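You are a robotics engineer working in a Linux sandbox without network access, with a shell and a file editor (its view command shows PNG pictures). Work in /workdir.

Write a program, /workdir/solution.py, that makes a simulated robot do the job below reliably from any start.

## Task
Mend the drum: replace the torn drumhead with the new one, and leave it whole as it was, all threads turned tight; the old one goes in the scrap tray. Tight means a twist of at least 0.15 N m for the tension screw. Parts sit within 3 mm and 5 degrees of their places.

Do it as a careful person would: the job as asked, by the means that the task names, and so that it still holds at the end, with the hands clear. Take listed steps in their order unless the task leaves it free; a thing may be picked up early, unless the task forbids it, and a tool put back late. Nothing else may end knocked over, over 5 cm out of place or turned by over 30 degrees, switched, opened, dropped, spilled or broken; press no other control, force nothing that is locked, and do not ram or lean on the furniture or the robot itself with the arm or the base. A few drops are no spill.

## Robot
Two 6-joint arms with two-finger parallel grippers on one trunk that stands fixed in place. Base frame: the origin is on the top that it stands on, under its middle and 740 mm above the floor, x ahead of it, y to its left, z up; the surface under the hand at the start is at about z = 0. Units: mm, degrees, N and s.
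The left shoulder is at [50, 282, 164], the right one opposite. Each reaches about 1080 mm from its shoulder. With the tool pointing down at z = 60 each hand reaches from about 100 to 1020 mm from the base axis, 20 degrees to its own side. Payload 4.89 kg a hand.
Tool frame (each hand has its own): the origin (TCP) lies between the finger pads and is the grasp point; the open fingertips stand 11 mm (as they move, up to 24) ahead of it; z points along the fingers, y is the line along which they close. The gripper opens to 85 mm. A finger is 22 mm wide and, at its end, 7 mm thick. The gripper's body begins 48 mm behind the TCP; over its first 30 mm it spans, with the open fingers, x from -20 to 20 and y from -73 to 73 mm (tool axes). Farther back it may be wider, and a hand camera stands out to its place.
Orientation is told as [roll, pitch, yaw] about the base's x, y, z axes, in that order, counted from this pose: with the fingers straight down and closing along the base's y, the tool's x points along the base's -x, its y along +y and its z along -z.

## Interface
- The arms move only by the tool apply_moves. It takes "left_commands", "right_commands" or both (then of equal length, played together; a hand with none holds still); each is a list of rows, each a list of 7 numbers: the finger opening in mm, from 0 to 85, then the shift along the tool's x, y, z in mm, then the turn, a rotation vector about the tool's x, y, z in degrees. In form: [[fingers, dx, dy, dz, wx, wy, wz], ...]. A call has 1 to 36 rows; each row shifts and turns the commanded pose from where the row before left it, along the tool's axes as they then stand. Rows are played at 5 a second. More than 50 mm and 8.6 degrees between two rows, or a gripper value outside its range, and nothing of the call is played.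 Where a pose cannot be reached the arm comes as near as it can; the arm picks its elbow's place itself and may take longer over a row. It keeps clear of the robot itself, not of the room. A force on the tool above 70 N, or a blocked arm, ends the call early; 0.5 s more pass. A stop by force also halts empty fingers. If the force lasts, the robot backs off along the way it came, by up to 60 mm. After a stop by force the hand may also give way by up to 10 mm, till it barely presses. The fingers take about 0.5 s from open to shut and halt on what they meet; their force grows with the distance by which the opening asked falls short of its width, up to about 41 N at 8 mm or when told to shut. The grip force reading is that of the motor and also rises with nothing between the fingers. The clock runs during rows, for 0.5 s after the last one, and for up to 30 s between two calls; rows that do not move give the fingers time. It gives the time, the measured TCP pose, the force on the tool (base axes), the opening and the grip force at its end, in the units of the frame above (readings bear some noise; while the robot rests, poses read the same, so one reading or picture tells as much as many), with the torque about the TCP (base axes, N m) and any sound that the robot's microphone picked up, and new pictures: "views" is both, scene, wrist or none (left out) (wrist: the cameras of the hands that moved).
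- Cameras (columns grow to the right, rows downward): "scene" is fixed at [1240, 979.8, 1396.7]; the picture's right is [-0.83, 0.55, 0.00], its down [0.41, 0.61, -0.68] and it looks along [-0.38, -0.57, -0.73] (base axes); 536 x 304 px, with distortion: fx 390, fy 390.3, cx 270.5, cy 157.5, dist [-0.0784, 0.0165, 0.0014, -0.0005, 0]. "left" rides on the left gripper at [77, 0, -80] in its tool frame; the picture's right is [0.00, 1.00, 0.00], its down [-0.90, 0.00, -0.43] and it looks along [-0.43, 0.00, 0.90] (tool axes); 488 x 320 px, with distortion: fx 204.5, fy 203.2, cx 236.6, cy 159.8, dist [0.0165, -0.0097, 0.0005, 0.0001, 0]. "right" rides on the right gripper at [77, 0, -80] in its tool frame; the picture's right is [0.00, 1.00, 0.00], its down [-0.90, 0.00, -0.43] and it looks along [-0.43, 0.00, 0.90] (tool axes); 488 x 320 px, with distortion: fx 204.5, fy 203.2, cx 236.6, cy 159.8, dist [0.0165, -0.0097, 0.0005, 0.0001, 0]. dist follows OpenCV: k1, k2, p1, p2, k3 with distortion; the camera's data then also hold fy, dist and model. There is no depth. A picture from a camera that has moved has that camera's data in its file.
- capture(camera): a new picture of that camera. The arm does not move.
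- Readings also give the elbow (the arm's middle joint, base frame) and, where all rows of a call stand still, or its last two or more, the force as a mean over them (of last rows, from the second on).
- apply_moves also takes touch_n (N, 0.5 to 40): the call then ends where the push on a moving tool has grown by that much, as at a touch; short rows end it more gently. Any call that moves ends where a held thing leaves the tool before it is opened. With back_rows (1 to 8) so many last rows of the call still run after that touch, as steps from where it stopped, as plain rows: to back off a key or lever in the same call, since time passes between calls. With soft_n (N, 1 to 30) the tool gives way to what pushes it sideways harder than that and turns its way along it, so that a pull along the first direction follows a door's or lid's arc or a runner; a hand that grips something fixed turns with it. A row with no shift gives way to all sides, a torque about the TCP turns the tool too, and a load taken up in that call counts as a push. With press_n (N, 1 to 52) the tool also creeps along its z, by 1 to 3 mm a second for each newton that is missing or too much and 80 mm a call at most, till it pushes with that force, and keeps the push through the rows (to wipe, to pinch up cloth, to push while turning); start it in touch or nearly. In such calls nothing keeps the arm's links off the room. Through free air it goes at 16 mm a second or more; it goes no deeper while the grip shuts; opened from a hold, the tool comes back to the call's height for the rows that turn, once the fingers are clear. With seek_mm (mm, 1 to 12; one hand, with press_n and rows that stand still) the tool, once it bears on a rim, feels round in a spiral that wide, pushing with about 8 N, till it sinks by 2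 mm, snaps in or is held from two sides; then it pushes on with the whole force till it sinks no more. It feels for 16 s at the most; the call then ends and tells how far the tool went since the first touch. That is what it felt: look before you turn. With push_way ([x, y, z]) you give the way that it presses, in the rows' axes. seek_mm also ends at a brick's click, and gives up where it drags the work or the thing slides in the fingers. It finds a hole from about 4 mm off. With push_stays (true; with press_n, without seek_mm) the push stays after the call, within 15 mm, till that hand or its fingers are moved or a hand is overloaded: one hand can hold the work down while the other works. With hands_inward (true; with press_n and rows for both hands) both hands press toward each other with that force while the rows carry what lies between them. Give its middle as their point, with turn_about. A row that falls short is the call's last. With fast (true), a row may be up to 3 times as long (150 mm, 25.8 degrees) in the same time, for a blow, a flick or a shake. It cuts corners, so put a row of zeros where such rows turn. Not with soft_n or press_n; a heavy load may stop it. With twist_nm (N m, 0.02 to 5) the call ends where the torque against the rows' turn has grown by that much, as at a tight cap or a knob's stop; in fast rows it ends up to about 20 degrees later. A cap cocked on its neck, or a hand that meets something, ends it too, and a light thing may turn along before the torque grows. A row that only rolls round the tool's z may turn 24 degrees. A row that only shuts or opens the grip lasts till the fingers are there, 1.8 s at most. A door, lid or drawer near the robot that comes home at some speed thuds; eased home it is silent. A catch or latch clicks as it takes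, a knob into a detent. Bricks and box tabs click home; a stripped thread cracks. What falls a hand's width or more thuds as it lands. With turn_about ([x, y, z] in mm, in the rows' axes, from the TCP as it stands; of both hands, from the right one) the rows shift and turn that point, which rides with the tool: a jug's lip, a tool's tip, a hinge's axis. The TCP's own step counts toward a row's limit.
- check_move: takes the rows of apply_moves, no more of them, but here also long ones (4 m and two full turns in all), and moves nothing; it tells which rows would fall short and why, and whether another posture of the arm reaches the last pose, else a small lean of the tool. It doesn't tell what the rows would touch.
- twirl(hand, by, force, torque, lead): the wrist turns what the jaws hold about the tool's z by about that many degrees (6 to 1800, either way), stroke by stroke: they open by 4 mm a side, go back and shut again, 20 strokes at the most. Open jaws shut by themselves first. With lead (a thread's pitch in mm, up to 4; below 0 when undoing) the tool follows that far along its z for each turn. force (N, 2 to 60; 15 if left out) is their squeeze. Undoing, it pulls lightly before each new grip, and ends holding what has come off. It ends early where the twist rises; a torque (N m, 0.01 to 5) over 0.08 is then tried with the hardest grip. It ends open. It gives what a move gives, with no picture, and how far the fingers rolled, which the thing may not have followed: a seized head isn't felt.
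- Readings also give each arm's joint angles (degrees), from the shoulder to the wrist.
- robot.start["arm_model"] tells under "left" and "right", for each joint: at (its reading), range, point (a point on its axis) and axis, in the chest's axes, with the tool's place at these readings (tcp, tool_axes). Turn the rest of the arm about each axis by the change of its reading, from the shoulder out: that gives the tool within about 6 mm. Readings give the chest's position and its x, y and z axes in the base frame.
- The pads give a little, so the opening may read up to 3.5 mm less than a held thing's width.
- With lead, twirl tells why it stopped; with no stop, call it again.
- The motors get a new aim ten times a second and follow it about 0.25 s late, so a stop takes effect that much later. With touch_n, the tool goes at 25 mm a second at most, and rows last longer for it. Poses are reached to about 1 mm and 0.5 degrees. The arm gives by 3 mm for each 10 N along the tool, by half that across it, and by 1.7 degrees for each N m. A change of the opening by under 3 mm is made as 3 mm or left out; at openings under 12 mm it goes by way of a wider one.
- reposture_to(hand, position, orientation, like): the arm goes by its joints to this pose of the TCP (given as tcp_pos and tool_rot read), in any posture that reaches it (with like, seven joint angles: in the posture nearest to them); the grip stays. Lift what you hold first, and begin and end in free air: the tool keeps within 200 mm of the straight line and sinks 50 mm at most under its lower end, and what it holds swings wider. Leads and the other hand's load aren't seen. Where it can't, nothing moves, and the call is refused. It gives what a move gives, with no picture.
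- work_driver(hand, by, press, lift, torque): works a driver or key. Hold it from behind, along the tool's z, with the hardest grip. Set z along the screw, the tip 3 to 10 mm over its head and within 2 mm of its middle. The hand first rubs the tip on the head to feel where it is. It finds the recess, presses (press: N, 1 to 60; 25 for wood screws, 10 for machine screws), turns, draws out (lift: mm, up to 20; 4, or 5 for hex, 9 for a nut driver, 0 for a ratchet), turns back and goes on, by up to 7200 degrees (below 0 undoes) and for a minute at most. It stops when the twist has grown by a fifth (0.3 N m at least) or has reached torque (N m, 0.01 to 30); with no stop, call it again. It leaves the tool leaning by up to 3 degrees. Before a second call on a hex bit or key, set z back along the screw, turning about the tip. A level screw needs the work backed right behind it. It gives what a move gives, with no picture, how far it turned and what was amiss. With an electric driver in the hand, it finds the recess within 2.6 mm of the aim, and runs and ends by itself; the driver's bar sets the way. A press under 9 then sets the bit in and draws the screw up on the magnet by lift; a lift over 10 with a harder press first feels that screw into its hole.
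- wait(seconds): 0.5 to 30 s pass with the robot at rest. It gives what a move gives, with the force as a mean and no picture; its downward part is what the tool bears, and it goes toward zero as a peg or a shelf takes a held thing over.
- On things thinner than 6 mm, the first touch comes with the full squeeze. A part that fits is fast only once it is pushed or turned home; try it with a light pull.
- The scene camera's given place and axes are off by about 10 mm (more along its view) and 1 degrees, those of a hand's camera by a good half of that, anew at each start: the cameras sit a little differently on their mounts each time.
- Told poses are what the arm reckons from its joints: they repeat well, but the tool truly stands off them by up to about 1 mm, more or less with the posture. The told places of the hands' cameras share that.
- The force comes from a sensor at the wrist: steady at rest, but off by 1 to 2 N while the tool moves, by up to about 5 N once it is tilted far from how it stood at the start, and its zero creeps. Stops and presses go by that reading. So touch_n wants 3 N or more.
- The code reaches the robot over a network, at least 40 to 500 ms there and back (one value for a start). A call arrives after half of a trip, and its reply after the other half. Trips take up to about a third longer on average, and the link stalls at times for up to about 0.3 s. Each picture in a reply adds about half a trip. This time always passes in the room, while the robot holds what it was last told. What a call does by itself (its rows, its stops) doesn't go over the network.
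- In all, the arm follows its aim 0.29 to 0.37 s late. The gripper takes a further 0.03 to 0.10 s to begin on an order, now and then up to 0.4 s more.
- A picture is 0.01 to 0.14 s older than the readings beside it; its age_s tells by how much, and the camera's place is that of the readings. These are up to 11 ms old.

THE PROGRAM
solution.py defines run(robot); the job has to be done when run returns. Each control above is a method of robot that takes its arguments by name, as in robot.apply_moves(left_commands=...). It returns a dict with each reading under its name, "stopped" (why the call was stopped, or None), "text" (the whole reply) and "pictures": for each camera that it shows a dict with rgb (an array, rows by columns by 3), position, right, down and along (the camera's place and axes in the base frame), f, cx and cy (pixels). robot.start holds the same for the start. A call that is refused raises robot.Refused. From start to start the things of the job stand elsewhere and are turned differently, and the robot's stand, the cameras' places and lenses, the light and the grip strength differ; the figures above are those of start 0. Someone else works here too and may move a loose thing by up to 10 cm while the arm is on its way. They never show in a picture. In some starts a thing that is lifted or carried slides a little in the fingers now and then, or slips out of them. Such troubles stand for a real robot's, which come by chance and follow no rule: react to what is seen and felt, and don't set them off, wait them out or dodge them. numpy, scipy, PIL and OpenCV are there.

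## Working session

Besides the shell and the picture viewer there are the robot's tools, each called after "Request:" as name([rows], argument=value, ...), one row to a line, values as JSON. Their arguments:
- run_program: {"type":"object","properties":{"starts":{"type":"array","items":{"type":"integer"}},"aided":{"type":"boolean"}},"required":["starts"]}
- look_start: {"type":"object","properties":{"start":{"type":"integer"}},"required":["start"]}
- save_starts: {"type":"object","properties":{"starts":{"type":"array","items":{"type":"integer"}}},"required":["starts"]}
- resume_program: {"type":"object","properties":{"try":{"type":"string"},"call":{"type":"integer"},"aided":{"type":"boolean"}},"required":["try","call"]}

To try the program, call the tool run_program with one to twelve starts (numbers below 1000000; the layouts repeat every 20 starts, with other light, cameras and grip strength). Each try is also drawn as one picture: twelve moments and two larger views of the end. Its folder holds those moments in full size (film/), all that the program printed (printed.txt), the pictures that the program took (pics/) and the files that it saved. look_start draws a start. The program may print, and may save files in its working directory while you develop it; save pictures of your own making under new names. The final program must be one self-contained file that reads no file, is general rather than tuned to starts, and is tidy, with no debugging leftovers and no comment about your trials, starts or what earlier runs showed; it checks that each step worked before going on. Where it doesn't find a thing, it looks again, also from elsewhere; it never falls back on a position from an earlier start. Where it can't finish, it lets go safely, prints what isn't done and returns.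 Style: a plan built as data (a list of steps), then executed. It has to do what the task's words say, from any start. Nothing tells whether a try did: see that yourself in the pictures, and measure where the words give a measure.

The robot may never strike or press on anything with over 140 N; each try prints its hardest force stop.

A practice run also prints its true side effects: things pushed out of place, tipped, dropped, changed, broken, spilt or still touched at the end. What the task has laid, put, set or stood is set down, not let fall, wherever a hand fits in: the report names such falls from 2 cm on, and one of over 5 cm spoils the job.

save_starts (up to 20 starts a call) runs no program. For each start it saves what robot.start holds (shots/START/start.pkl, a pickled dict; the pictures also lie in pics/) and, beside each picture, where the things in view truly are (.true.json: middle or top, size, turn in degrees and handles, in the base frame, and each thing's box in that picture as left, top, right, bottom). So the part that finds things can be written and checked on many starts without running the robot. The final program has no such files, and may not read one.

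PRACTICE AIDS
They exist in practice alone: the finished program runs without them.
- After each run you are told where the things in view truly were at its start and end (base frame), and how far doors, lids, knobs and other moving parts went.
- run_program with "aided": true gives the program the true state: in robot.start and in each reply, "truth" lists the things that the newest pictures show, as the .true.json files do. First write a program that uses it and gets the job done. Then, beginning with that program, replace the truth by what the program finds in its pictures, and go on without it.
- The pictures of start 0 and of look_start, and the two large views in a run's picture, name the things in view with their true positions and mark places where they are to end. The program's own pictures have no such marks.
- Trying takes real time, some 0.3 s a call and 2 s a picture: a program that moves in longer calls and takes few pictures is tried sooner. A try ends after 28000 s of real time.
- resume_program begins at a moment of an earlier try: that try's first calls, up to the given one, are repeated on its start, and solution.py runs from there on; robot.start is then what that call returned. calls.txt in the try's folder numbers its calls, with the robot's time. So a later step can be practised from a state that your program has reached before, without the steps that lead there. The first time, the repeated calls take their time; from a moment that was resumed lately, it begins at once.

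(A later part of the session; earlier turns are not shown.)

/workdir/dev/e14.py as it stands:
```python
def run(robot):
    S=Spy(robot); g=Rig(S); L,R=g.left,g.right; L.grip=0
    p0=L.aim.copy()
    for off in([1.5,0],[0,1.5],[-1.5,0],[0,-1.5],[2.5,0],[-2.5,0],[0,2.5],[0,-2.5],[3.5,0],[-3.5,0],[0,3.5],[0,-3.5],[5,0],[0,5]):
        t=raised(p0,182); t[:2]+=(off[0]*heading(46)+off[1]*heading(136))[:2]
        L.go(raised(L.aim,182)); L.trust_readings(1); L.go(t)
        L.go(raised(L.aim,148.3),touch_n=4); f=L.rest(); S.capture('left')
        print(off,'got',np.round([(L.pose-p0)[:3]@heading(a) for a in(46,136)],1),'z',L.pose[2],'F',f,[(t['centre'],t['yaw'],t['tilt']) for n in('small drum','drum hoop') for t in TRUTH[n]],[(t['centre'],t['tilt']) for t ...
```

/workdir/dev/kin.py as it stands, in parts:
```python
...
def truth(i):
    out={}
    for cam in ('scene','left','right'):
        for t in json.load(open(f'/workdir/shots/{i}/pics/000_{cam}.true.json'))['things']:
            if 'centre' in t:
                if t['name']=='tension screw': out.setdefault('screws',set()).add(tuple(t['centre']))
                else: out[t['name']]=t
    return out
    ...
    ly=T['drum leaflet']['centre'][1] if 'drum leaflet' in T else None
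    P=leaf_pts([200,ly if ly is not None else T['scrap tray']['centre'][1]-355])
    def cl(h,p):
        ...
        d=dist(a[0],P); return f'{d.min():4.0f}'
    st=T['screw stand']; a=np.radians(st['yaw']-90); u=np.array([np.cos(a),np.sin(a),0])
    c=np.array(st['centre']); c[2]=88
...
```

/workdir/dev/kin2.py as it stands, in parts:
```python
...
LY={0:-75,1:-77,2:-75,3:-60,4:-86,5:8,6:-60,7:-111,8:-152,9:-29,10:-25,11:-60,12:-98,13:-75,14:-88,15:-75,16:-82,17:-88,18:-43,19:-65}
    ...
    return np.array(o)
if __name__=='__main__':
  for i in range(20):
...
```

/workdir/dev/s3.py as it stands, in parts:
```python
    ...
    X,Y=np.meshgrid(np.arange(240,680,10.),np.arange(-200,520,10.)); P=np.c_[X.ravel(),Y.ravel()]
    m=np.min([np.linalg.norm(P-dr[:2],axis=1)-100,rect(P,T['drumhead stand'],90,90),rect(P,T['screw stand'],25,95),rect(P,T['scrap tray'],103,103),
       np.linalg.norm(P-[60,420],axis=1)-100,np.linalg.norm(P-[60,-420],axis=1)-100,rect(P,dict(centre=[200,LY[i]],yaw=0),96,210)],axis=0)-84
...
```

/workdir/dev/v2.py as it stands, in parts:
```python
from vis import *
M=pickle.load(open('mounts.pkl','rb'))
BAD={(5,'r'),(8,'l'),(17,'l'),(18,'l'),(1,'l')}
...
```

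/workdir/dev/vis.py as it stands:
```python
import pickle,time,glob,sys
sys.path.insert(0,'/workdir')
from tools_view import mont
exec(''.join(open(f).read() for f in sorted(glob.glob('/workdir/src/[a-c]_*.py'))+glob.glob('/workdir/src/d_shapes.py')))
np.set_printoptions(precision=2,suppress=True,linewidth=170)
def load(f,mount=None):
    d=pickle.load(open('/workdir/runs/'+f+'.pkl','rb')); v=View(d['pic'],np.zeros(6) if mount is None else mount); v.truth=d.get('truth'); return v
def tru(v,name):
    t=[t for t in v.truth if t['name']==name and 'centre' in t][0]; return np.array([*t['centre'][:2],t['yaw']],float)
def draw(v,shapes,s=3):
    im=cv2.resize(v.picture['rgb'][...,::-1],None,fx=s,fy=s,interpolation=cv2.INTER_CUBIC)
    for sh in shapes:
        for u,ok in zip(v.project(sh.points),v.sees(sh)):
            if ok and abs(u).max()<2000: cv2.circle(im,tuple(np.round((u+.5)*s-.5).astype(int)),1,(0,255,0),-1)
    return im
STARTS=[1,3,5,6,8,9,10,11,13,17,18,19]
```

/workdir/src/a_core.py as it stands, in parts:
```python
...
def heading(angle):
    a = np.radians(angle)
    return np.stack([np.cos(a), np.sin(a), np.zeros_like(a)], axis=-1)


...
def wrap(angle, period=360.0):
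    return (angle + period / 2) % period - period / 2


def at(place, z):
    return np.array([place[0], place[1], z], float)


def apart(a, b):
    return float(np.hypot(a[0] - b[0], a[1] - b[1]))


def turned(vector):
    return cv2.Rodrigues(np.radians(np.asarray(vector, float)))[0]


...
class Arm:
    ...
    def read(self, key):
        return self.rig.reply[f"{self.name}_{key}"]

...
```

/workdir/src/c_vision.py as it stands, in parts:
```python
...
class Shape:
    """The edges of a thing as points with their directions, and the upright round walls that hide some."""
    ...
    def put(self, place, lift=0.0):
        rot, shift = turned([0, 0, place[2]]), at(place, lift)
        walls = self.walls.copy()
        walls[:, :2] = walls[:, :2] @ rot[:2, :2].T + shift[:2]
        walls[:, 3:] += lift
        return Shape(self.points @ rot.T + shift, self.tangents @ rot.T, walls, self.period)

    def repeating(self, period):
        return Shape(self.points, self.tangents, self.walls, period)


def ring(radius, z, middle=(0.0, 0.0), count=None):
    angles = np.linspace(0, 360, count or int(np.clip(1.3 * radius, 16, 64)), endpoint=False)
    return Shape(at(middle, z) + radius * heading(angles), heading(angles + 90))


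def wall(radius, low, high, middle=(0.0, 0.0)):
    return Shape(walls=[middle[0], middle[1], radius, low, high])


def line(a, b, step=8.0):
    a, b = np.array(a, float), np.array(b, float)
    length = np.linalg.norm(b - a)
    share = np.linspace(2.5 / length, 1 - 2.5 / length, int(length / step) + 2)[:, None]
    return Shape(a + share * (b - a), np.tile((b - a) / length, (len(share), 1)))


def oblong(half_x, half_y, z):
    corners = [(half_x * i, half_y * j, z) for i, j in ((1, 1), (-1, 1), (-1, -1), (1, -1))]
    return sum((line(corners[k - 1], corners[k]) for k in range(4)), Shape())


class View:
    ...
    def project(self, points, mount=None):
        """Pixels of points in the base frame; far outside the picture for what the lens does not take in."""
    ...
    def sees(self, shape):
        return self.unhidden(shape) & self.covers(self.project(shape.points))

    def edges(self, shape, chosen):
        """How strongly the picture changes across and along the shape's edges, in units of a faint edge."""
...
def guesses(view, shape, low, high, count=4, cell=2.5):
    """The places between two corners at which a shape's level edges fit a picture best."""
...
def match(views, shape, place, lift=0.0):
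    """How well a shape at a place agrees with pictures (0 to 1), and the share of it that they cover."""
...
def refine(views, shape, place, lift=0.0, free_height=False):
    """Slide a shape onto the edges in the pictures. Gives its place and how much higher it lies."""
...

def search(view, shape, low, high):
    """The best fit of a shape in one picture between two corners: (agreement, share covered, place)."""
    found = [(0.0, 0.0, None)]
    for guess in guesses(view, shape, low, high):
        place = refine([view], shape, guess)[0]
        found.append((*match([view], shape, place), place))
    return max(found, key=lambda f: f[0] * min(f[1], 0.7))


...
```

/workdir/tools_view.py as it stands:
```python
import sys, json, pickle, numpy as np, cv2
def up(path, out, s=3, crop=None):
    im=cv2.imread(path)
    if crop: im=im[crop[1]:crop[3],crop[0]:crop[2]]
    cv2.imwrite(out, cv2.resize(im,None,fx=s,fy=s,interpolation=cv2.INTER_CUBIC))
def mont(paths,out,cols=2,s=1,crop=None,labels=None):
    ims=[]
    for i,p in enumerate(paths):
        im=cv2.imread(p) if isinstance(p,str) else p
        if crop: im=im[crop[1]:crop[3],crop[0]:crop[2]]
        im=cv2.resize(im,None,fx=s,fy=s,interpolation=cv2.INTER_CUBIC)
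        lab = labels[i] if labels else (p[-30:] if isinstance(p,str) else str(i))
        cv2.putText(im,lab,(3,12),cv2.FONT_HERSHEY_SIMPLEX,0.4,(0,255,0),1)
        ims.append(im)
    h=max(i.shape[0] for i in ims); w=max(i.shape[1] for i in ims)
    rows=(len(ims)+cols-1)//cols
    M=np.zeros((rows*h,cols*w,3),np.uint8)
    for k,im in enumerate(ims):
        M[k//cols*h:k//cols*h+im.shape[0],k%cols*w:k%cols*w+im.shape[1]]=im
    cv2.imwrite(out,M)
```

View /workdir/v/b.png

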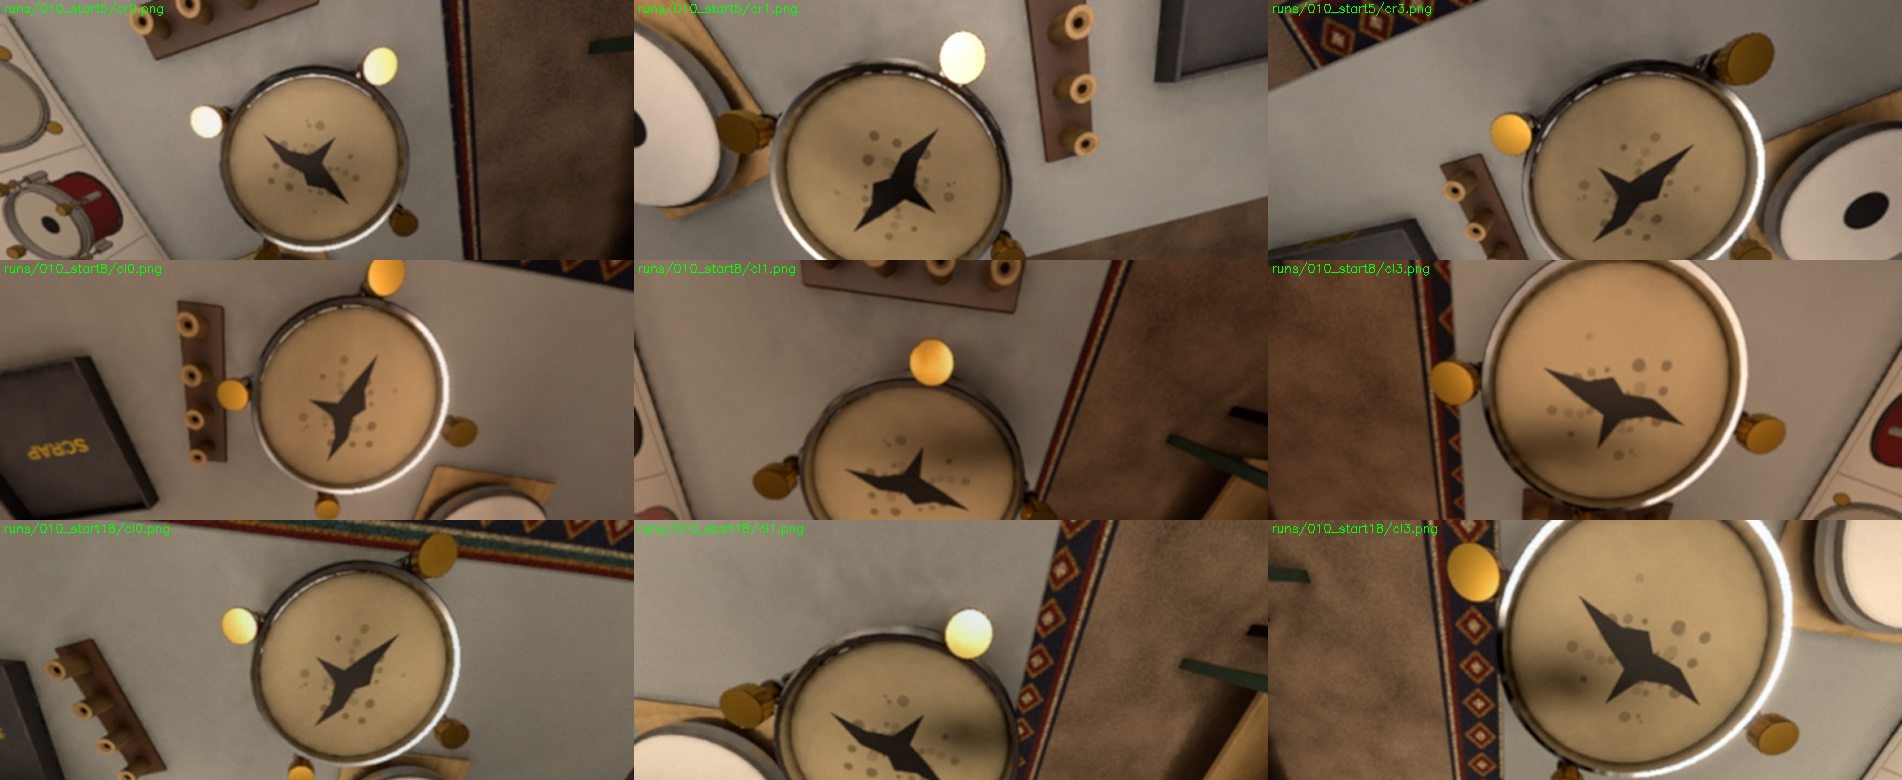

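```bash
cd /workdir && python -c "
from tools_view import *
mont(['runs/011_start0/'+n+'.png' for n in ('hoop_on','hoop_parked','old_on')]+['runs/012_start0/'+n+'.png' for n in ('r3','shell0','shell1')]+['runs/013_start0/'+n+'.png' for n in ('new_on','h2','h4','p0','p1','p2')],'v/b.png',cols=3,s=1.75,crop=(70,0,420,230))
"
```

```text
(no output)
```

View /workdir/v/b.png

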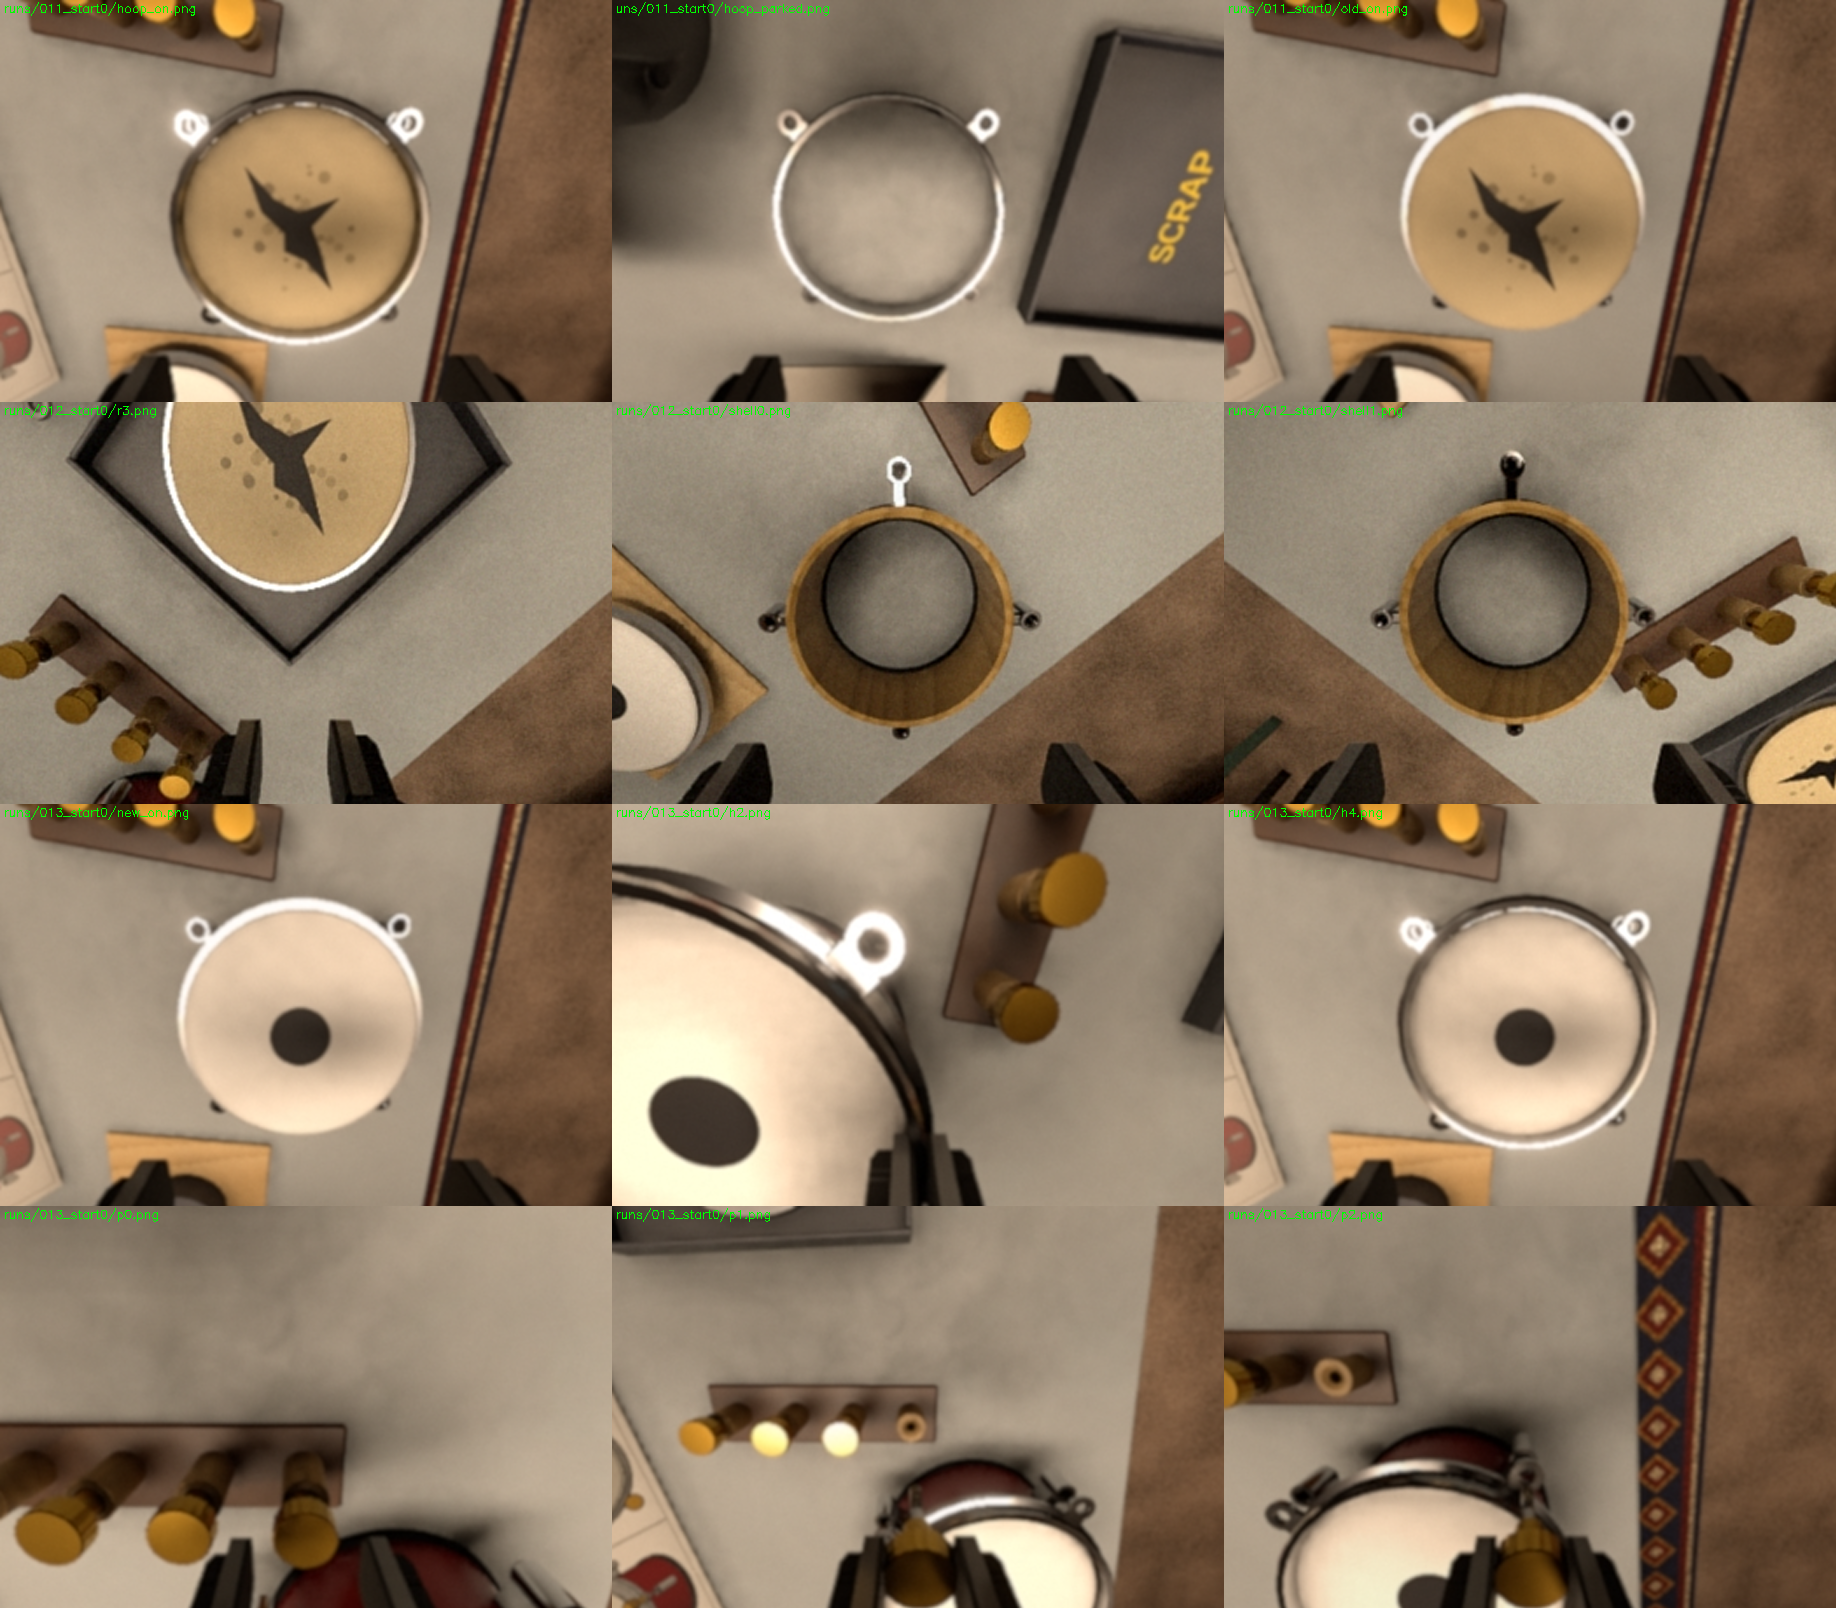

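```bash
cd /workdir/dev && cat > v3.py <<'EOF'
from vis import *
from kin2 import LY
M=pickle.load(open('mounts.pkl','rb'))
BAD={(5,'r'),(8,'l'),(17,'l'),(18,'l'),(1,'l')}
def scan(items,make,xs,zs,n=5):
    A=np.zeros((len(zs),len(xs)))
    for i,z in enumerate(zs):
        for j,x in enumerate(xs):
            sc=[]; s0=make(x,z)
            for v,p in items:
                sh=s0.put(p); ch=v.sees(sh)
                if ch.any(): sc.append(np.log1p(v.edges(sh,ch)[0]))
            A[i,j]=np.concatenate(sc).mean() if sc else 0
    P=np.argwhere(A==ndimage.maximum_filter(A,3)); P=sorted(P,key=lambda ij:-A[tuple(ij)])[:n]
    return [(float(xs[j]),float(zs[i]),round(float(A[i,j]),2)) for i,j in P]
if __name__=='__main__':
    TR=[];ST=[];LF=[];HS=[]
    for s in STARTS:
        for h in 'rl':
            if (s,h) in BAD: continue
            for n in (['sl','trl','leaf','stl'] if h=='l' else ['sr','str','nr']):
                v=load(f'010_start{s}/{n}',M[s,h]); names=[t['name'] for t in v.truth]
                if 'scrap tray' in names and n in('sl','trl','leaf'): TR.append((v,tru(v,'scrap tray')))
                if 'screw stand' in names and n in('sl','stl','str'): ST.append((v,tru(v,'screw stand')))
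                if n in('sr','nr'): HS.append((v,tru(v,'drumhead stand')))
                LF.append((v,np.array([200,LY[s],0.])))
                if n=='leaf' and s<6: print(LY[s],[t for t in v.truth if 'leaf' in t['name']])
    print('tray',scan(TR,lambda x,z:oblong(x,x,z),np.arange(92,108,.5),np.arange(0,36,2.)))
    print('plate',scan(ST,lambda x,z:oblong(25+x,95+x,z),np.arange(-3,3,.5),np.arange(-4,16,1.)))
    print('headplate',scan(HS,lambda x,z:oblong(x,x,z),np.arange(85,95,.5),np.arange(-4,20,1.)))
    print('leaf bottom',scan(LF,lambda x,z:line((x,-200,z),(x,200,z)),np.arange(80,106,1.),np.arange(-4,30,2.)))
    print('leaf side',scan(LF,lambda y,z:line((96+z,y,0),(40+z,y,105))+line((96+z,-y,0),(40+z,-y,105)),np.arange(195,225,1.),np.arange(-10,10,2.)))
EOF
python v3.py; python -c "
from kin import truth; from kin2 import LY
for i in range(20):
    T=truth(i); print(i,LY[i],*[(n[:6],T[n]['centre'][:2],T[n]['yaw']) for n in('small drum','new drumhead','screw stand','scrap tray')])
" | tr -d "(),'[]" | sed 's/\.0//g'
```

```text
-60 [{'name': 'drum leaflet', 'centre': [203.0, -60.0, 133.0], 'size': [420.0, 193.0, 265.0], 'yaw': 90.0, 'tilt': 0, 'foot_top_z': [0.0, 265.0]}]
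8 [{'name': 'drum leaflet', 'centre': [199.0, 8.0, 133.0], 'size': [420.0, 193.0, 265.0], 'yaw': 91.0, 'tilt': 0, 'foot_top_z': [0.0, 265.0]}]
tray [(101.5, 24.0, 2.5), (102.0, 0.0, 1.77)]
plate [(0.5, 3.0, 2.31)]
headplate [(87.5, 12.0, 1.23)]
leaf bottom [(88.0, 20.0, 1.21), (93.0, 2.0, 1.2), (92.0, -4.0, 1.2), (88.0, -4.0, 1.16), (85.0, 6.0, 1.09)]
leaf side [(210.0, 0.0, 1.36), (212.0, -10.0, 1.32), (211.0, -4.0, 1.31), (208.0, -10.0, 1.01), (202.0, -10.0, 0.51)]
0 -75 small  576 -76 91 new dr 446 -312 84 screw  466 64 81 scrap  468 286 83
1 -77 small  614 -225 99 new dr 410 -320 90 screw  548 63 112 scrap  464 273 107
2 -75 small  589 -124 89 new dr 412 -318 88 screw  466 78 114 scrap  475 269 90
3 -60 small  468 -37 86 new dr 429 -341 72 screw  532 112 86 scrap  448 269 87
4 -86 small  604 -97 76 new dr 428 -323 100 screw  611 101 79 scrap  450 292 96
5 8 small  557 -11 89 new dr 444 -227 96 screw  514 155 88 scrap  467 350 85
6 -60 small  504 -89 58 new dr 433 -343 79 screw  507 86 102 scrap  470 249 90
7 -111 small  619 -139 86 new dr 427 -371 100 screw  465 14 107 scrap  457 230 96
8 -152 small  585 -147 133 new dr 409 -390 88 screw  560 13 91 scrap  457 214 107
9 -29 small  574 29 76 new dr 445 -214 68 screw  476 188 92 scrap  450 371 107
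10 -25 small  581 -44 101 new dr 403 -285 90 screw  570 166 85 scrap  463 348 99
11 -60 small  540 -55 109 new dr 433 -312 79 screw  488 107 93 scrap  451 276 103
12 -98 small  470 -98 98 new dr 445 -325 100 screw  454 93 92 scrap  451 300 115
13 -75 small  592 -119 97 new dr 416 -329 94 screw  524 74 101 scrap  454 298 97
14 -88 small  537 -86 54 new dr 410 -338 88 screw  453 98 101 scrap  461 266 92
15 -75 small  498 -110 81 new dr 442 -311 92 screw  518 62 90 scrap  457 295 84
16 -82 small  514 -63 99 new dr 446 -343 113 screw  513 89 89 scrap  458 254 100
17 -88 small  506 -72 70 new dr 435 -340 104 screw  505 123 77 scrap  459 305 98
18 -43 small  619 -222 114 new dr 407 -337 88 screw  513 57 109 scrap  474 257 89
19 -65 small  608 -102 99 new dr 422 -317 77 screw  528 69 89 scrap  454 258 95
```

```bash
cd /workdir && python - <<'EOF'
s=open('src/c_vision.py').read()
i=s.index('def search(view')
s=s[:i]+'''def search(view, shape, near, reach, lift=0.0):
    """The best fit of a shape in a picture within reach of a place: (agreement, share covered, place)."""
    found = [(0.0, 0.0, near)]
    for guess in guesses(view, shape.put([0, 0, 0], lift), near[:2] - reach, near[:2] + reach):
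        place = refine([view], shape, guess, lift)[0]
        place[2] = near[2] + wrap(place[2] - near[2], shape.period or 1)
        found.append((*match([view], shape, place, lift), place))
    return max(found, key=lambda f: f[0] * min(f[1], 0.7))


def calibrate(views, marks, starts):
    """Find how a camera sits on its mount. Gives the typical miss in pixels.

    A mark is (shape, height); starts[v, m] is about where picture v shows mark m.
    """
    mount, heights = views[0].mount, np.array([z for _, z in marks], float)
    for _ in range(3):
        seen = []
        for (v, m), start in starts.items():
            shape, z = marks[m]
            if match([views[v]], shape, start, z)[1] == 1:
                place = refine([views[v]], shape, start, z)[0]
                if match([views[v]], shape, place, z)[0] > 0.5:
                    seen.append((v, m, place, views[v].project(at(place, z))))
        spots = np.array([np.median([s[2][:2] for s in seen if s[1] == m] or [(0, 0)], axis=0) for m in range(len(marks))])

        def errors(x):
            points = np.c_[x[6:].reshape(-1, 2), heights]
            pixels = [view.project(points, x[:6]) for view in views]
            return np.concatenate([pixels[v][m] - pixel for v, m, _, pixel in seen] + [x[:3] / 30, x[3:6] / 3])

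        solution = optimize.least_squares(errors, np.r_[mount, spots.ravel()], loss="soft_l1", f_scale=0.3, max_nfev=40)
        mount[:], spots = solution.x[:6], solution.x[6:].reshape(-1, 2)
        starts = {(v, m): at(spots[m], 0) for v in range(len(views)) for m in {s[1] for s in seen}}
    return float(np.median(np.abs(solution.fun))) if len(seen) >= 14 else np.inf
'''
open('src/c_vision.py','w').write(s)
EOF
cat > src/d_shapes.py <<'EOF'


# ---------------------------------------------------------------- what the things look like

LUGS = 96.0 * heading(90.0 * np.arange(4))
HOLES = np.array([[x, 0.0, 0.0] for x in (-70.0, -23.3, 23.3, 70.0)])
HOOP_WALL = 82.0
SCREW_TOP, LOOSE_TOP, PARKED_TOP, TUBE_TOP = 127.0, 133.5, 75.0, 45.0
RIM_ON_DRUM, RIM_ON_STAND, RIM_IN_TRAY, HOOP_ON_DRUM, SKIN = 83.0, 31.0, 5.0, 92.0, 19.0


def several(shape, spots, lift=0.0):
    return sum((shape.put(at(spot, 0), lift) for spot in spots), Shape())


SCREW = ring(12, 0, count=24) + wall(12, -14, 0)
TUBE = ring(3.9, 0, count=12) + ring(10.25, 0, count=20)
DOT = ring(20.5, 0, count=48)
HOOP_RINGS = ring(84.3, 21) + ring(80, 21) + wall(84, 0, 21)
DRUM = (HOOP_RINGS.put([0, 0, 0], HOOP_ON_DRUM) + several(SCREW, LUGS, SCREW_TOP)).repeating(90)
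NEW_HEAD = DOT.put([0, 0, 0], SKIN) + ring(78.5, SKIN - 1) + ring(85, 6) + wall(78, 0, SKIN - 1)
PLATE = oblong(95.3, 25.3, 3).repeating(180)
STAND = PLATE + several(TUBE, HOLES, TUBE_TOP)
TRAY = oblong(102, 102, 25).repeating(90)
LEAFLET = (line((94, -210, 2), (94, 210, 2)) + line((96, 210, 0), (40, 210, 105), 4)
           + line((96, -210, 0), (40, -210, 105), 4)).repeating(360)
EOF
cat > dev/v4.py <<'EOF'
from vis import *
from concurrent.futures import ProcessPoolExecutor
MARKS={'drum':[(SCREW,SCREW_TOP,l) for l in LUGS],'new head':[(DOT,RIM_ON_STAND+SKIN,np.zeros(3))],'stand':[(TUBE,TUBE_TOP,h) for h in HOLES]}
SH={'drum':(DRUM,0,'small drum',45),'new head':(NEW_HEAD,RIM_ON_STAND,'new drumhead',0),'stand':(STAND,0,'screw stand',-90),'tray':(TRAY,0,'scrap tray',0)}
from kin import truth
def tp(s,n):
    t=truth(s)[SH[n][2]]; return np.array([*t['centre'][:2],t['yaw']+SH[n][3]],float)
def one(a):
    s,h=a; t0=time.time(); mount=np.zeros(6)
    V=[load(f'010_start{s}/{n}',mount) for n in [f's{h}',f'c{h}0',f'c{h}1',f'c{h}2',f'c{h}3']]
    marks=[];starts={};out=''
    for n,ms in MARKS.items():
        for v,view in enumerate(V):
            sc,cov,p=search(view,SH[n][0],tp(s,n)+[5,-5,0],30,SH[n][1])
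            if sc>0.35 and cov>0.5:
                for i,(sh,z,spot) in enumerate(ms): starts[v,len(marks)+i]=at(p,0)+turned([0,0,p[2]])@spot
        marks+=[m[:2] for m in ms]
    res=calibrate(V,marks,starts); t=time.time()-t0
    for n,f in(('drum',f'c{h}0'),('drum',f'c{h}2'),('stand',f'st{h}'),('new head','nr') if h=='r' else ('tray','trl')):
        v=load(f'010_start{s}/{f}',mount); T=tp(s,n); sc,cov,p=search(v,SH[n][0],T,30,SH[n][1]); out+=f' {n} {np.round(p-T,1)} {sc:.2f}'
    return a,mount,f'{s} {h} {np.round(mount,1)} res {res:.2f} n {len(starts)} {t:.1f}s'+out
if __name__=='__main__':
    M={}
    with ProcessPoolExecutor(2) as ex:
        for a,m,txt in ex.map(one,[(s,h) for s in STARTS for h in 'rl']): M[a]=m; print(txt)
    pickle.dump(M,open('mounts2.pkl','wb'))
EOF
cd dev && OMP_NUM_THREADS=1 python v4.py
```

```text
1 r [-1.   3.9 -8.3  0.2 -0.2  0.1] res 0.08 n 21 2.6s drum [ 0.9  1.4 -0.1] 0.78 drum [ 0.9  0.7 -0.2] 0.81 stand [0.3 1.1 0.6] 0.81 new head [0.5 1.2 0. ] 0.90
1 l [-0.1  3.8 -8.   0.5 -0.4  0.2] res 0.13 n 24 2.6s drum [ 0.4 -0.  -0.1] 0.82 drum [-0.   0.3 -0.1] 0.77 stand [-1.  -0.5  0.3] 0.74 tray [-2.   0.7 -0.2] 0.83
3 r [ 2.4 -2.9 -1.   0.  -0.3  0.1] res 0.10 n 33 2.9s drum [ 1.2 -0.3  0.1] 0.73 drum [ 1.3 -0.7 -0. ] 0.75 stand [ 0.9 -0.9 -0. ] 0.79 new head [ 1.  -0.7  0. ] 0.89
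3 l [ 0.7  2.4 -4.6  0.5  0.3  0.3] res 0.07 n 33 2.9s drum [ 0.2  1.7 -0.3] 0.85 drum [ 0.3  1.3 -0.2] 0.77 stand [ 0.   1.2 -0.2] 0.78 tray [1.1 4.5 0.9] 0.85
5 r [-5.3  0.4  8.3 -0.2  0.1 -0.4] res 0.12 n 29 3.0s drum [ 0.  -0.4 -0.3] 0.77 drum [ 0.2 -0.7 -0.3] 0.77 stand [0.7 0.2 0.3] 0.79 new head [0.2 0.1 0. ] 0.90
5 l [ 0.8  3.   4.5  0.9  0.1 -0.2] res 0.10 n 33 2.9s drum [ 0.3  0.5 -0.6] 0.83 drum [ 0.5  0.2 -0.6] 0.77 stand [ 0.1  1.2 -0.2] 0.71 tray [ 2.3  2.6 -0.1] 0.80
6 r [-0.3  0.  -0.4  0.8 -0.3  0.2] res 0.07 n 33 2.7s drum [1.2 0.9 0.1] 0.76 drum [1.1 1.3 0. ] 0.80 stand [0.9 0.7 0.1] 0.85 new head [1.2 0.9 0. ] 0.89
6 l [ 1.3 -0.9 -3.5  0.1 -0.4 -0.3] res 0.11 n 30 2.7s drum [-0.3  0.7 -0.2] 0.85 drum [-0.3  0.4 -0.2] 0.76 stand [-0.7  0.6 -0.1] 0.72 tray [-1.4  5.   0.5] 0.83
8 r [-2.  -2.2  6.1  0.6 -0.2 -0.4] res 0.12 n 33 2.7s drum [ 0.6 -0.6  0.2] 0.79 drum [1.  0.1 0.1] 0.75 stand [1.  0.1 0.4] 0.80 new head [ 1.7 -1.   0. ] 0.88
8 l [-0.2 -2.   9.5  0.9  0.2 -0.6] res 0.12 n 32 2.7s drum [ 0.5 -0.8 -0.4] 0.84 drum [ 0.5 -0.6 -0.3] 0.74 stand [ 0.8 -0.6 -0.5] 0.70 tray [ 0.7 -3.3 -0.5] 0.87
9 r [-2.7 -0.2  6.5  0.4  0.  -0.1] res 0.11 n 29 2.7s drum [ 0.2  0.2 -0.3] 0.79 drum [ 0.4  0.5 -0.3] 0.78 stand [-1.   0.4  0.5] 0.86 new head [ 0.3 -0.2  0. ] 0.90
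9 l [-1.4 -1.9 -2.4  0.1 -0.  -0.4] res 0.11 n 29 2.7s drum [-0.5 -1.3 -0.7] 0.83 drum [-0.7 -1.8 -0.8] 0.75 stand [-0.5 -1.2  0.1] 0.71 tray [-1.2 -0.4 -0.8] 0.88
10 r [ 6.9  0.2  6.   0.  -0.3  0.6] res 0.10 n 29 2.5s drum [-1.2  0.2  0.5] 0.80 drum [-1.2 -0.1  0.6] 0.72 stand [-1.1 -0.   0.4] 0.81 new head [-1.5  0.7  0. ] 0.90
10 l [-0.1 -3.5 -6.3  0.1 -0.3 -0.3] res 0.08 n 29 2.4s drum [-0.4 -1.9  0.1] 0.83 drum [-0.1 -2.1  0.1] 0.76 stand [-0.  -1.8 -0.2] 0.77 tray [ 2.1 -0.3 -0.6] 0.77
11 r [ 0.8 -5.5 -2.2  0.7 -0.2  0.4] res 0.08 n 33 2.7s drum [ 0.2 -1.   0.3] 0.78 drum [ 0.2 -1.5  0.3] 0.76 stand [ 0.6 -0.5  0.3] 0.79 new head [ 0.2 -1.1  0. ] 0.88
11 l [-2.4  5.1  1.2  0.1  0.2  0. ] res 0.11 n 32 2.6s drum [ 0.7 -0.1 -0.4] 0.83 drum [ 1.  -0.2 -0.3] 0.80 stand [ 0.3  0.2 -0.2] 0.71 tray [ 0.4 -3.3 -0.3] 0.86
13 r [ 2.1  6.  -5.2  0.3 -0.1  0.3] res 0.12 n 29 2.7s drum [-0.7 -0.4 -0.2] 0.77 drum [-0.4 -0.7 -0.3] 0.73 stand [-1.1 -0.8 -0.3] 0.84 new head [ 0.1 -1.1  0. ] 0.90
13 l [-1.2 -0.2 -5.6  0.4 -0.1  0.4] res 0.15 n 28 2.6s drum [-0.4 -0.7 -0.7] 0.79 drum [-0.8 -1.2 -0.5] 0.77 stand [-0.8 -1.  -0.7] 0.71 tray [ 0.1 -3.2 -0.7] 0.86
17 r [ 1.9 -2.4 -6.7  0.3 -0.  -0.2] res 0.06 n 33 2.6s drum [0.4 0.9 0.4] 0.76 drum [0.2 0.1 0.3] 0.79 stand [ 0.5  0.7 -0.2] 0.78 new head [0.1 0.5 0. ] 0.88
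17 l [ 0.6 -5.5  9.5  0.3 -0.5  0.4] res 0.11 n 28 2.7s drum [-1.3  0.4  0.1] 0.84 drum [-0.7  0.2  0.2] 0.75 stand [-1.4  0.5 -0.1] 0.72 tray [-1.5  3.8 -0.1] 0.72
18 r [-1.8  2.8  4.4  0.9 -0.3  0.3] res 0.07 n 21 2.6s drum [-1.1  0.7 -0.2] 0.71 drum [-1.5  0.1 -0.3] 0.79 stand [-1.6 -0.2  0.5] 0.82 new head [-1.8  0.8  0. ] 0.89
18 l [-3.  -1.2 23.5  0.5  0.1 -0.6] res 0.16 n 28 2.6s drum [ 1.1 -0.5 -0.4] 0.78 drum [ 0.3 -0.5 -0.2] 0.73 stand [ 0.4 -0.6  0.2] 0.70 tray [1.6 1.2 0.1] 0.85
19 r [ 3.8  2.7 -0.8  0.4  1.1 -0. ] res 0.12 n 29 2.7s drum [-0.6 -1.1 -0.5] 0.78 drum [-0.5 -1.4 -0.4] 0.73 stand [-1.5 -1.2 -0.4] 0.84 new head [-0.5 -1.1  0. ] 0.85
19 l [ 2.3  0.9  0.7  0.  -0.4  0.2] res 0.08 n 24 2.5s drum [ 0.9 -0.1 -0.6] 0.84 drum [ 0.2 -0.4 -0.6] 0.74 stand [-0.   0.2 -0.6] 0.72 tray [-1.3  2.2 -0.5] 0.87
```

```bash
cd /workdir/dev && cat > v5.py <<'EOF'
from vis import *
from v3 import scan
from v4 import tp
M=pickle.load(open('mounts2.pkl','rb'))
for nm,sh in (('102.5/28',oblong(102.5,102.5,28)),('+floor',oblong(102.5,102.5,28)+oblong(98,98,5)),('+inner',oblong(102.5,102.5,28)+oblong(98,98,28))):
    E=[]
    for s in STARTS:
        for f in('trl','sl','leaf'):
            v=load(f'010_start{s}/{f}',M[s,'l']); T=tp(s,'tray'); sc,cov,p=search(v,sh.repeating(90),T,20); E.append([apart(p,T),sc])
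    E=np.array(E).reshape(-1,3,2); print(nm,E[...,0].mean(0),E[...,0].max(0),E[...,1].min(0))
# start 0: offsets absorbed per view
def fit(f,sh,name,lift,dy=45):
    v=load(f); T=tru(v,name)+[0,0,dy]; p,l=refine([v],sh,search(v,sh,T,15,lift)[2],lift,True); print(f,p-T,round(l-lift,1),match([v],sh,p,l)); return v,p,l-lift
SH=(ring(76,100)+ring(70,100)+wall(75,0,100)+several(ring(6,0,count=16),LUGS,72)).repeating(90)
it=[fit(f'012_start0/shell{i}',SH,'small drum',0) for i in range(3)]
print('shell',scan([(v,p) for v,p,l in it],lambda r,z:ring(r,z),np.arange(64,82,.5),[100+it[0][2]]))
print('lug',scan([(v,p) for v,p,l in it],lambda r,z:several(ring(r,0,count=16),LUGS,z),np.arange(2,10,.25),np.arange(60,85,1.)+it[0][2]))
HO=(HOOP_RINGS+several(ring(8.5,0,count=16)+ring(5,0,count=12),LUGS,5)).repeating(90)
i2=[fit('011_start0/hoop_on',HO,'drum hoop',92),fit('013_start0/h4',HO,'drum hoop',92),fit('013_start0/h5',HO,'drum hoop',92),fit('011_start0/hoop_parked',HO,'drum hoop',0)]
v,p,l=i2[3]
print('ear',scan([(v,p)],lambda r,z:several(ring(r,0,count=16),LUGS,z),np.arange(2,12,.25),np.arange(0,10,1.)+l))
print('hoop',scan([(v,p)],lambda r,z:ring(r,z),np.arange(76,88,.25),np.arange(0,26,1.)+l))
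ims=[draw(v,[SH.put(p,l)]) for v,p,l in it[:2]]+[draw(v,[HO.put(p,l+z)]) for (v,p,l),z in zip(i2,(92,92,92,0))]
mont(ims,'../v/b.png',cols=3,s=.9,crop=(380,60,1080,620))
EOF
python v5.py
```

```text
102.5/28 [2.36 2.05 3.34] [4.59 4.8  9.74] [0.72 0.85 0.87]
+floor [1.61 2.29 3.77] [3.66 4.85 8.8 ] [0.74 0.72 0.71]
+inner [2.21 1.86 3.32] [ 9.37  4.44 12.21] [0.71 0.75 0.76]
012_start0/shell0 [-2.8   2.79  0.44] -2.1 (0.7748922502101426, 0.8072916666666666)
012_start0/shell1 [-2.4  -4.48  0.14] -2.3 (0.7239215996619203, 0.8333333333333334)
012_start0/shell2 [ 5.77 -3.92 -1.96] -3.0 (0.7571853395404313, 0.8333333333333334)
shell [(70.0, 97.90990445489538, 2.73), (76.0, 97.90990445489538, 1.9), (81.5, 97.90990445489538, 0.26)]
lug [(5.5, 74.90990445489538, 3.04), (3.75, 70.90990445489538, 2.71), (3.0, 81.90990445489538, 2.31), (3.5, 57.909904454895376, 1.88), (3.25, 60.909904454895376, 1.86)]
011_start0/hoop_on [ 4.06  1.36 -0.36] 2.0 (0.6829019237796069, 0.7291666666666666)
013_start0/h4 [3.48 1.28 0.11] 2.3 (0.7334191166443657, 0.7125)
013_start0/h5 [ 3.15 -1.47  0.04] 3.2 (0.7427361374689558, 0.75)
011_start0/hoop_parked [ 4.19  2.34 -0.08] 2.5 (0.7177019140170625, 0.9333333333333333)
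ear [(4.25, 9.470762377478376, 3.69), (9.0, 5.470762377478376, 2.96)]
hoop [(79.75, 21.470762377478376, 3.4), (80.25, 20.470762377478376, 3.4), (85.0, 22.470762377478376, 3.23), (83.0, 27.470762377478376, 3.1), (85.75, 8.470762377478376, 3.05)]
```

View /workdir/v/b.png

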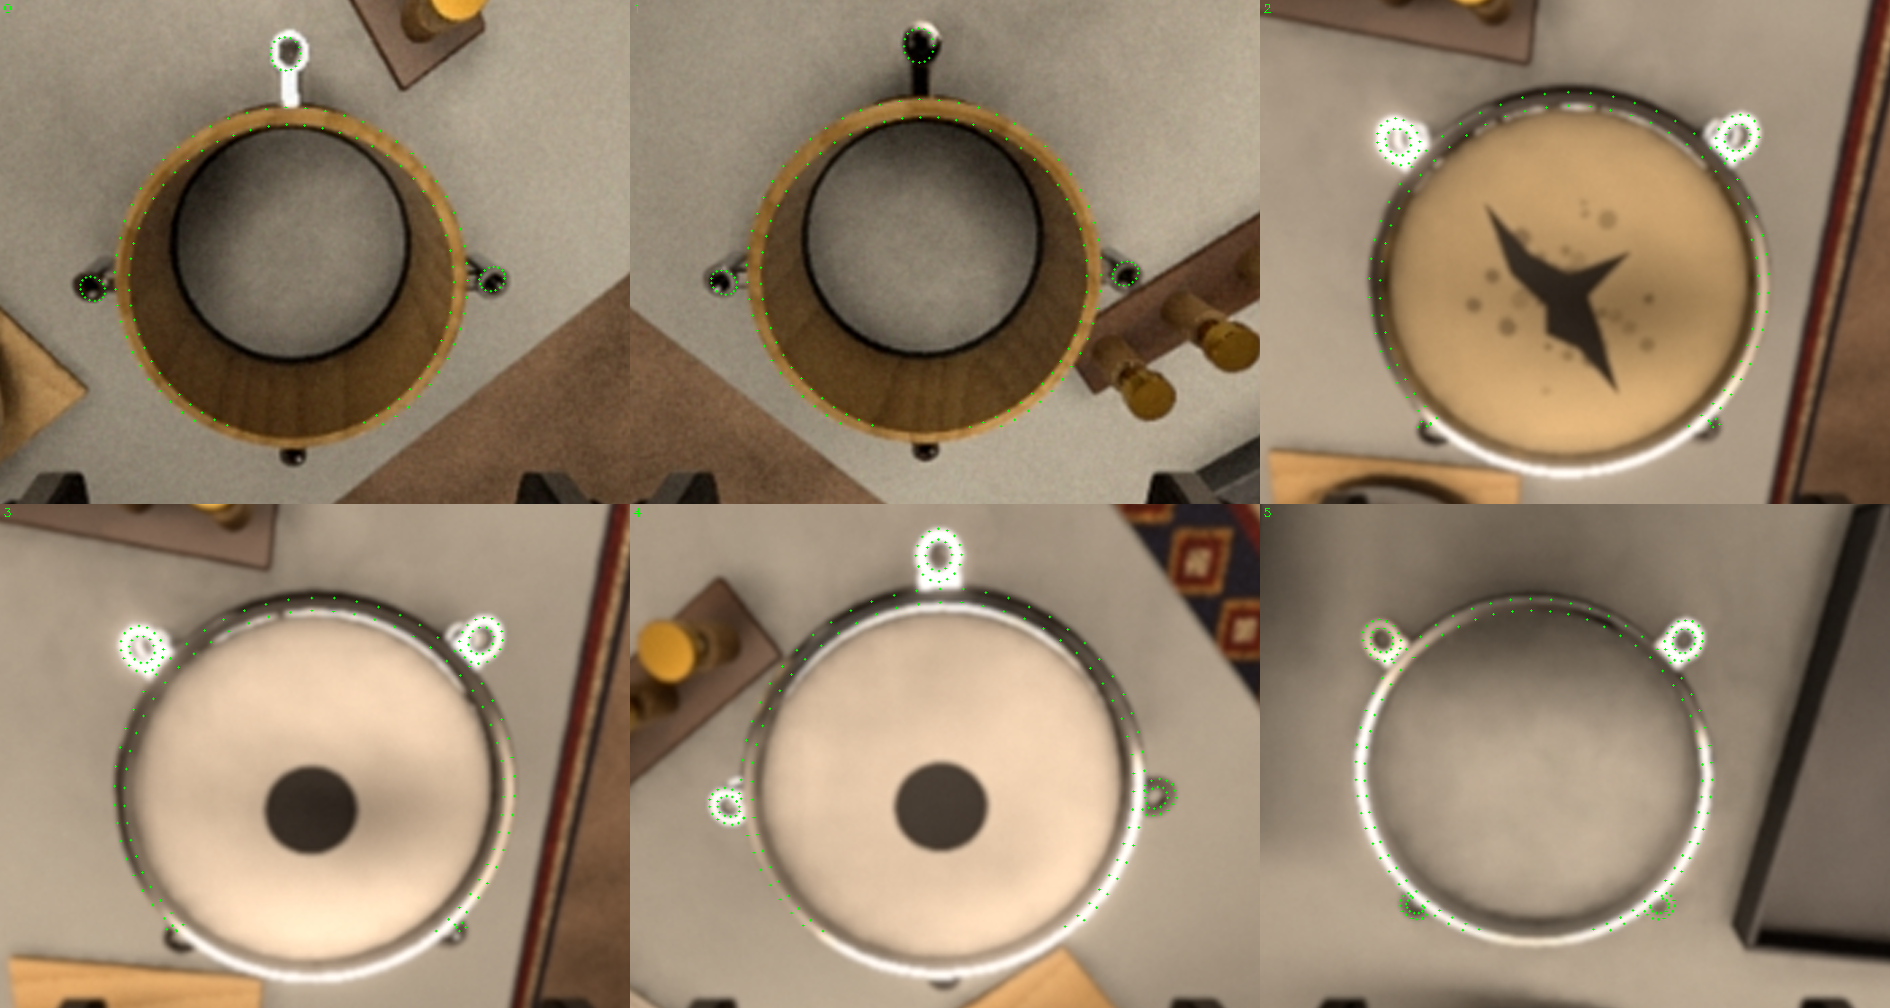

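```bash
cd /workdir/dev && cat > v6.py <<'EOF'
from vis import *
from v4 import tp
M=pickle.load(open('mounts2.pkl','rb'))
ims=[]
for s in (3,6,17):
  for f in ('trl','sl'):
    v=load(f'010_start{s}/{f}',M[s,'l']); T=tp(s,'tray'); print(T,[t for t in v.truth if 'tray' in t['name']][-1]['centre'])
    ims.append(draw(v,[oblong(102.5,102.5,28).put(T)])[:600,350:1250])
mont(ims,'../v/b.png',cols=3,s=.7)
EOF
python v6.py
```

```text
[448. 269.  87.] [448.0, 269.0, 14.0]
[448. 269.  87.] [448.0, 269.0, 14.0]
[470. 249.  90.] [470.0, 249.0, 14.0]
[470. 249.  90.] [470.0, 249.0, 14.0]
[459. 305.  98.] [459.0, 305.0, 14.0]
[459. 305.  98.] [459.0, 305.0, 14.0]
```

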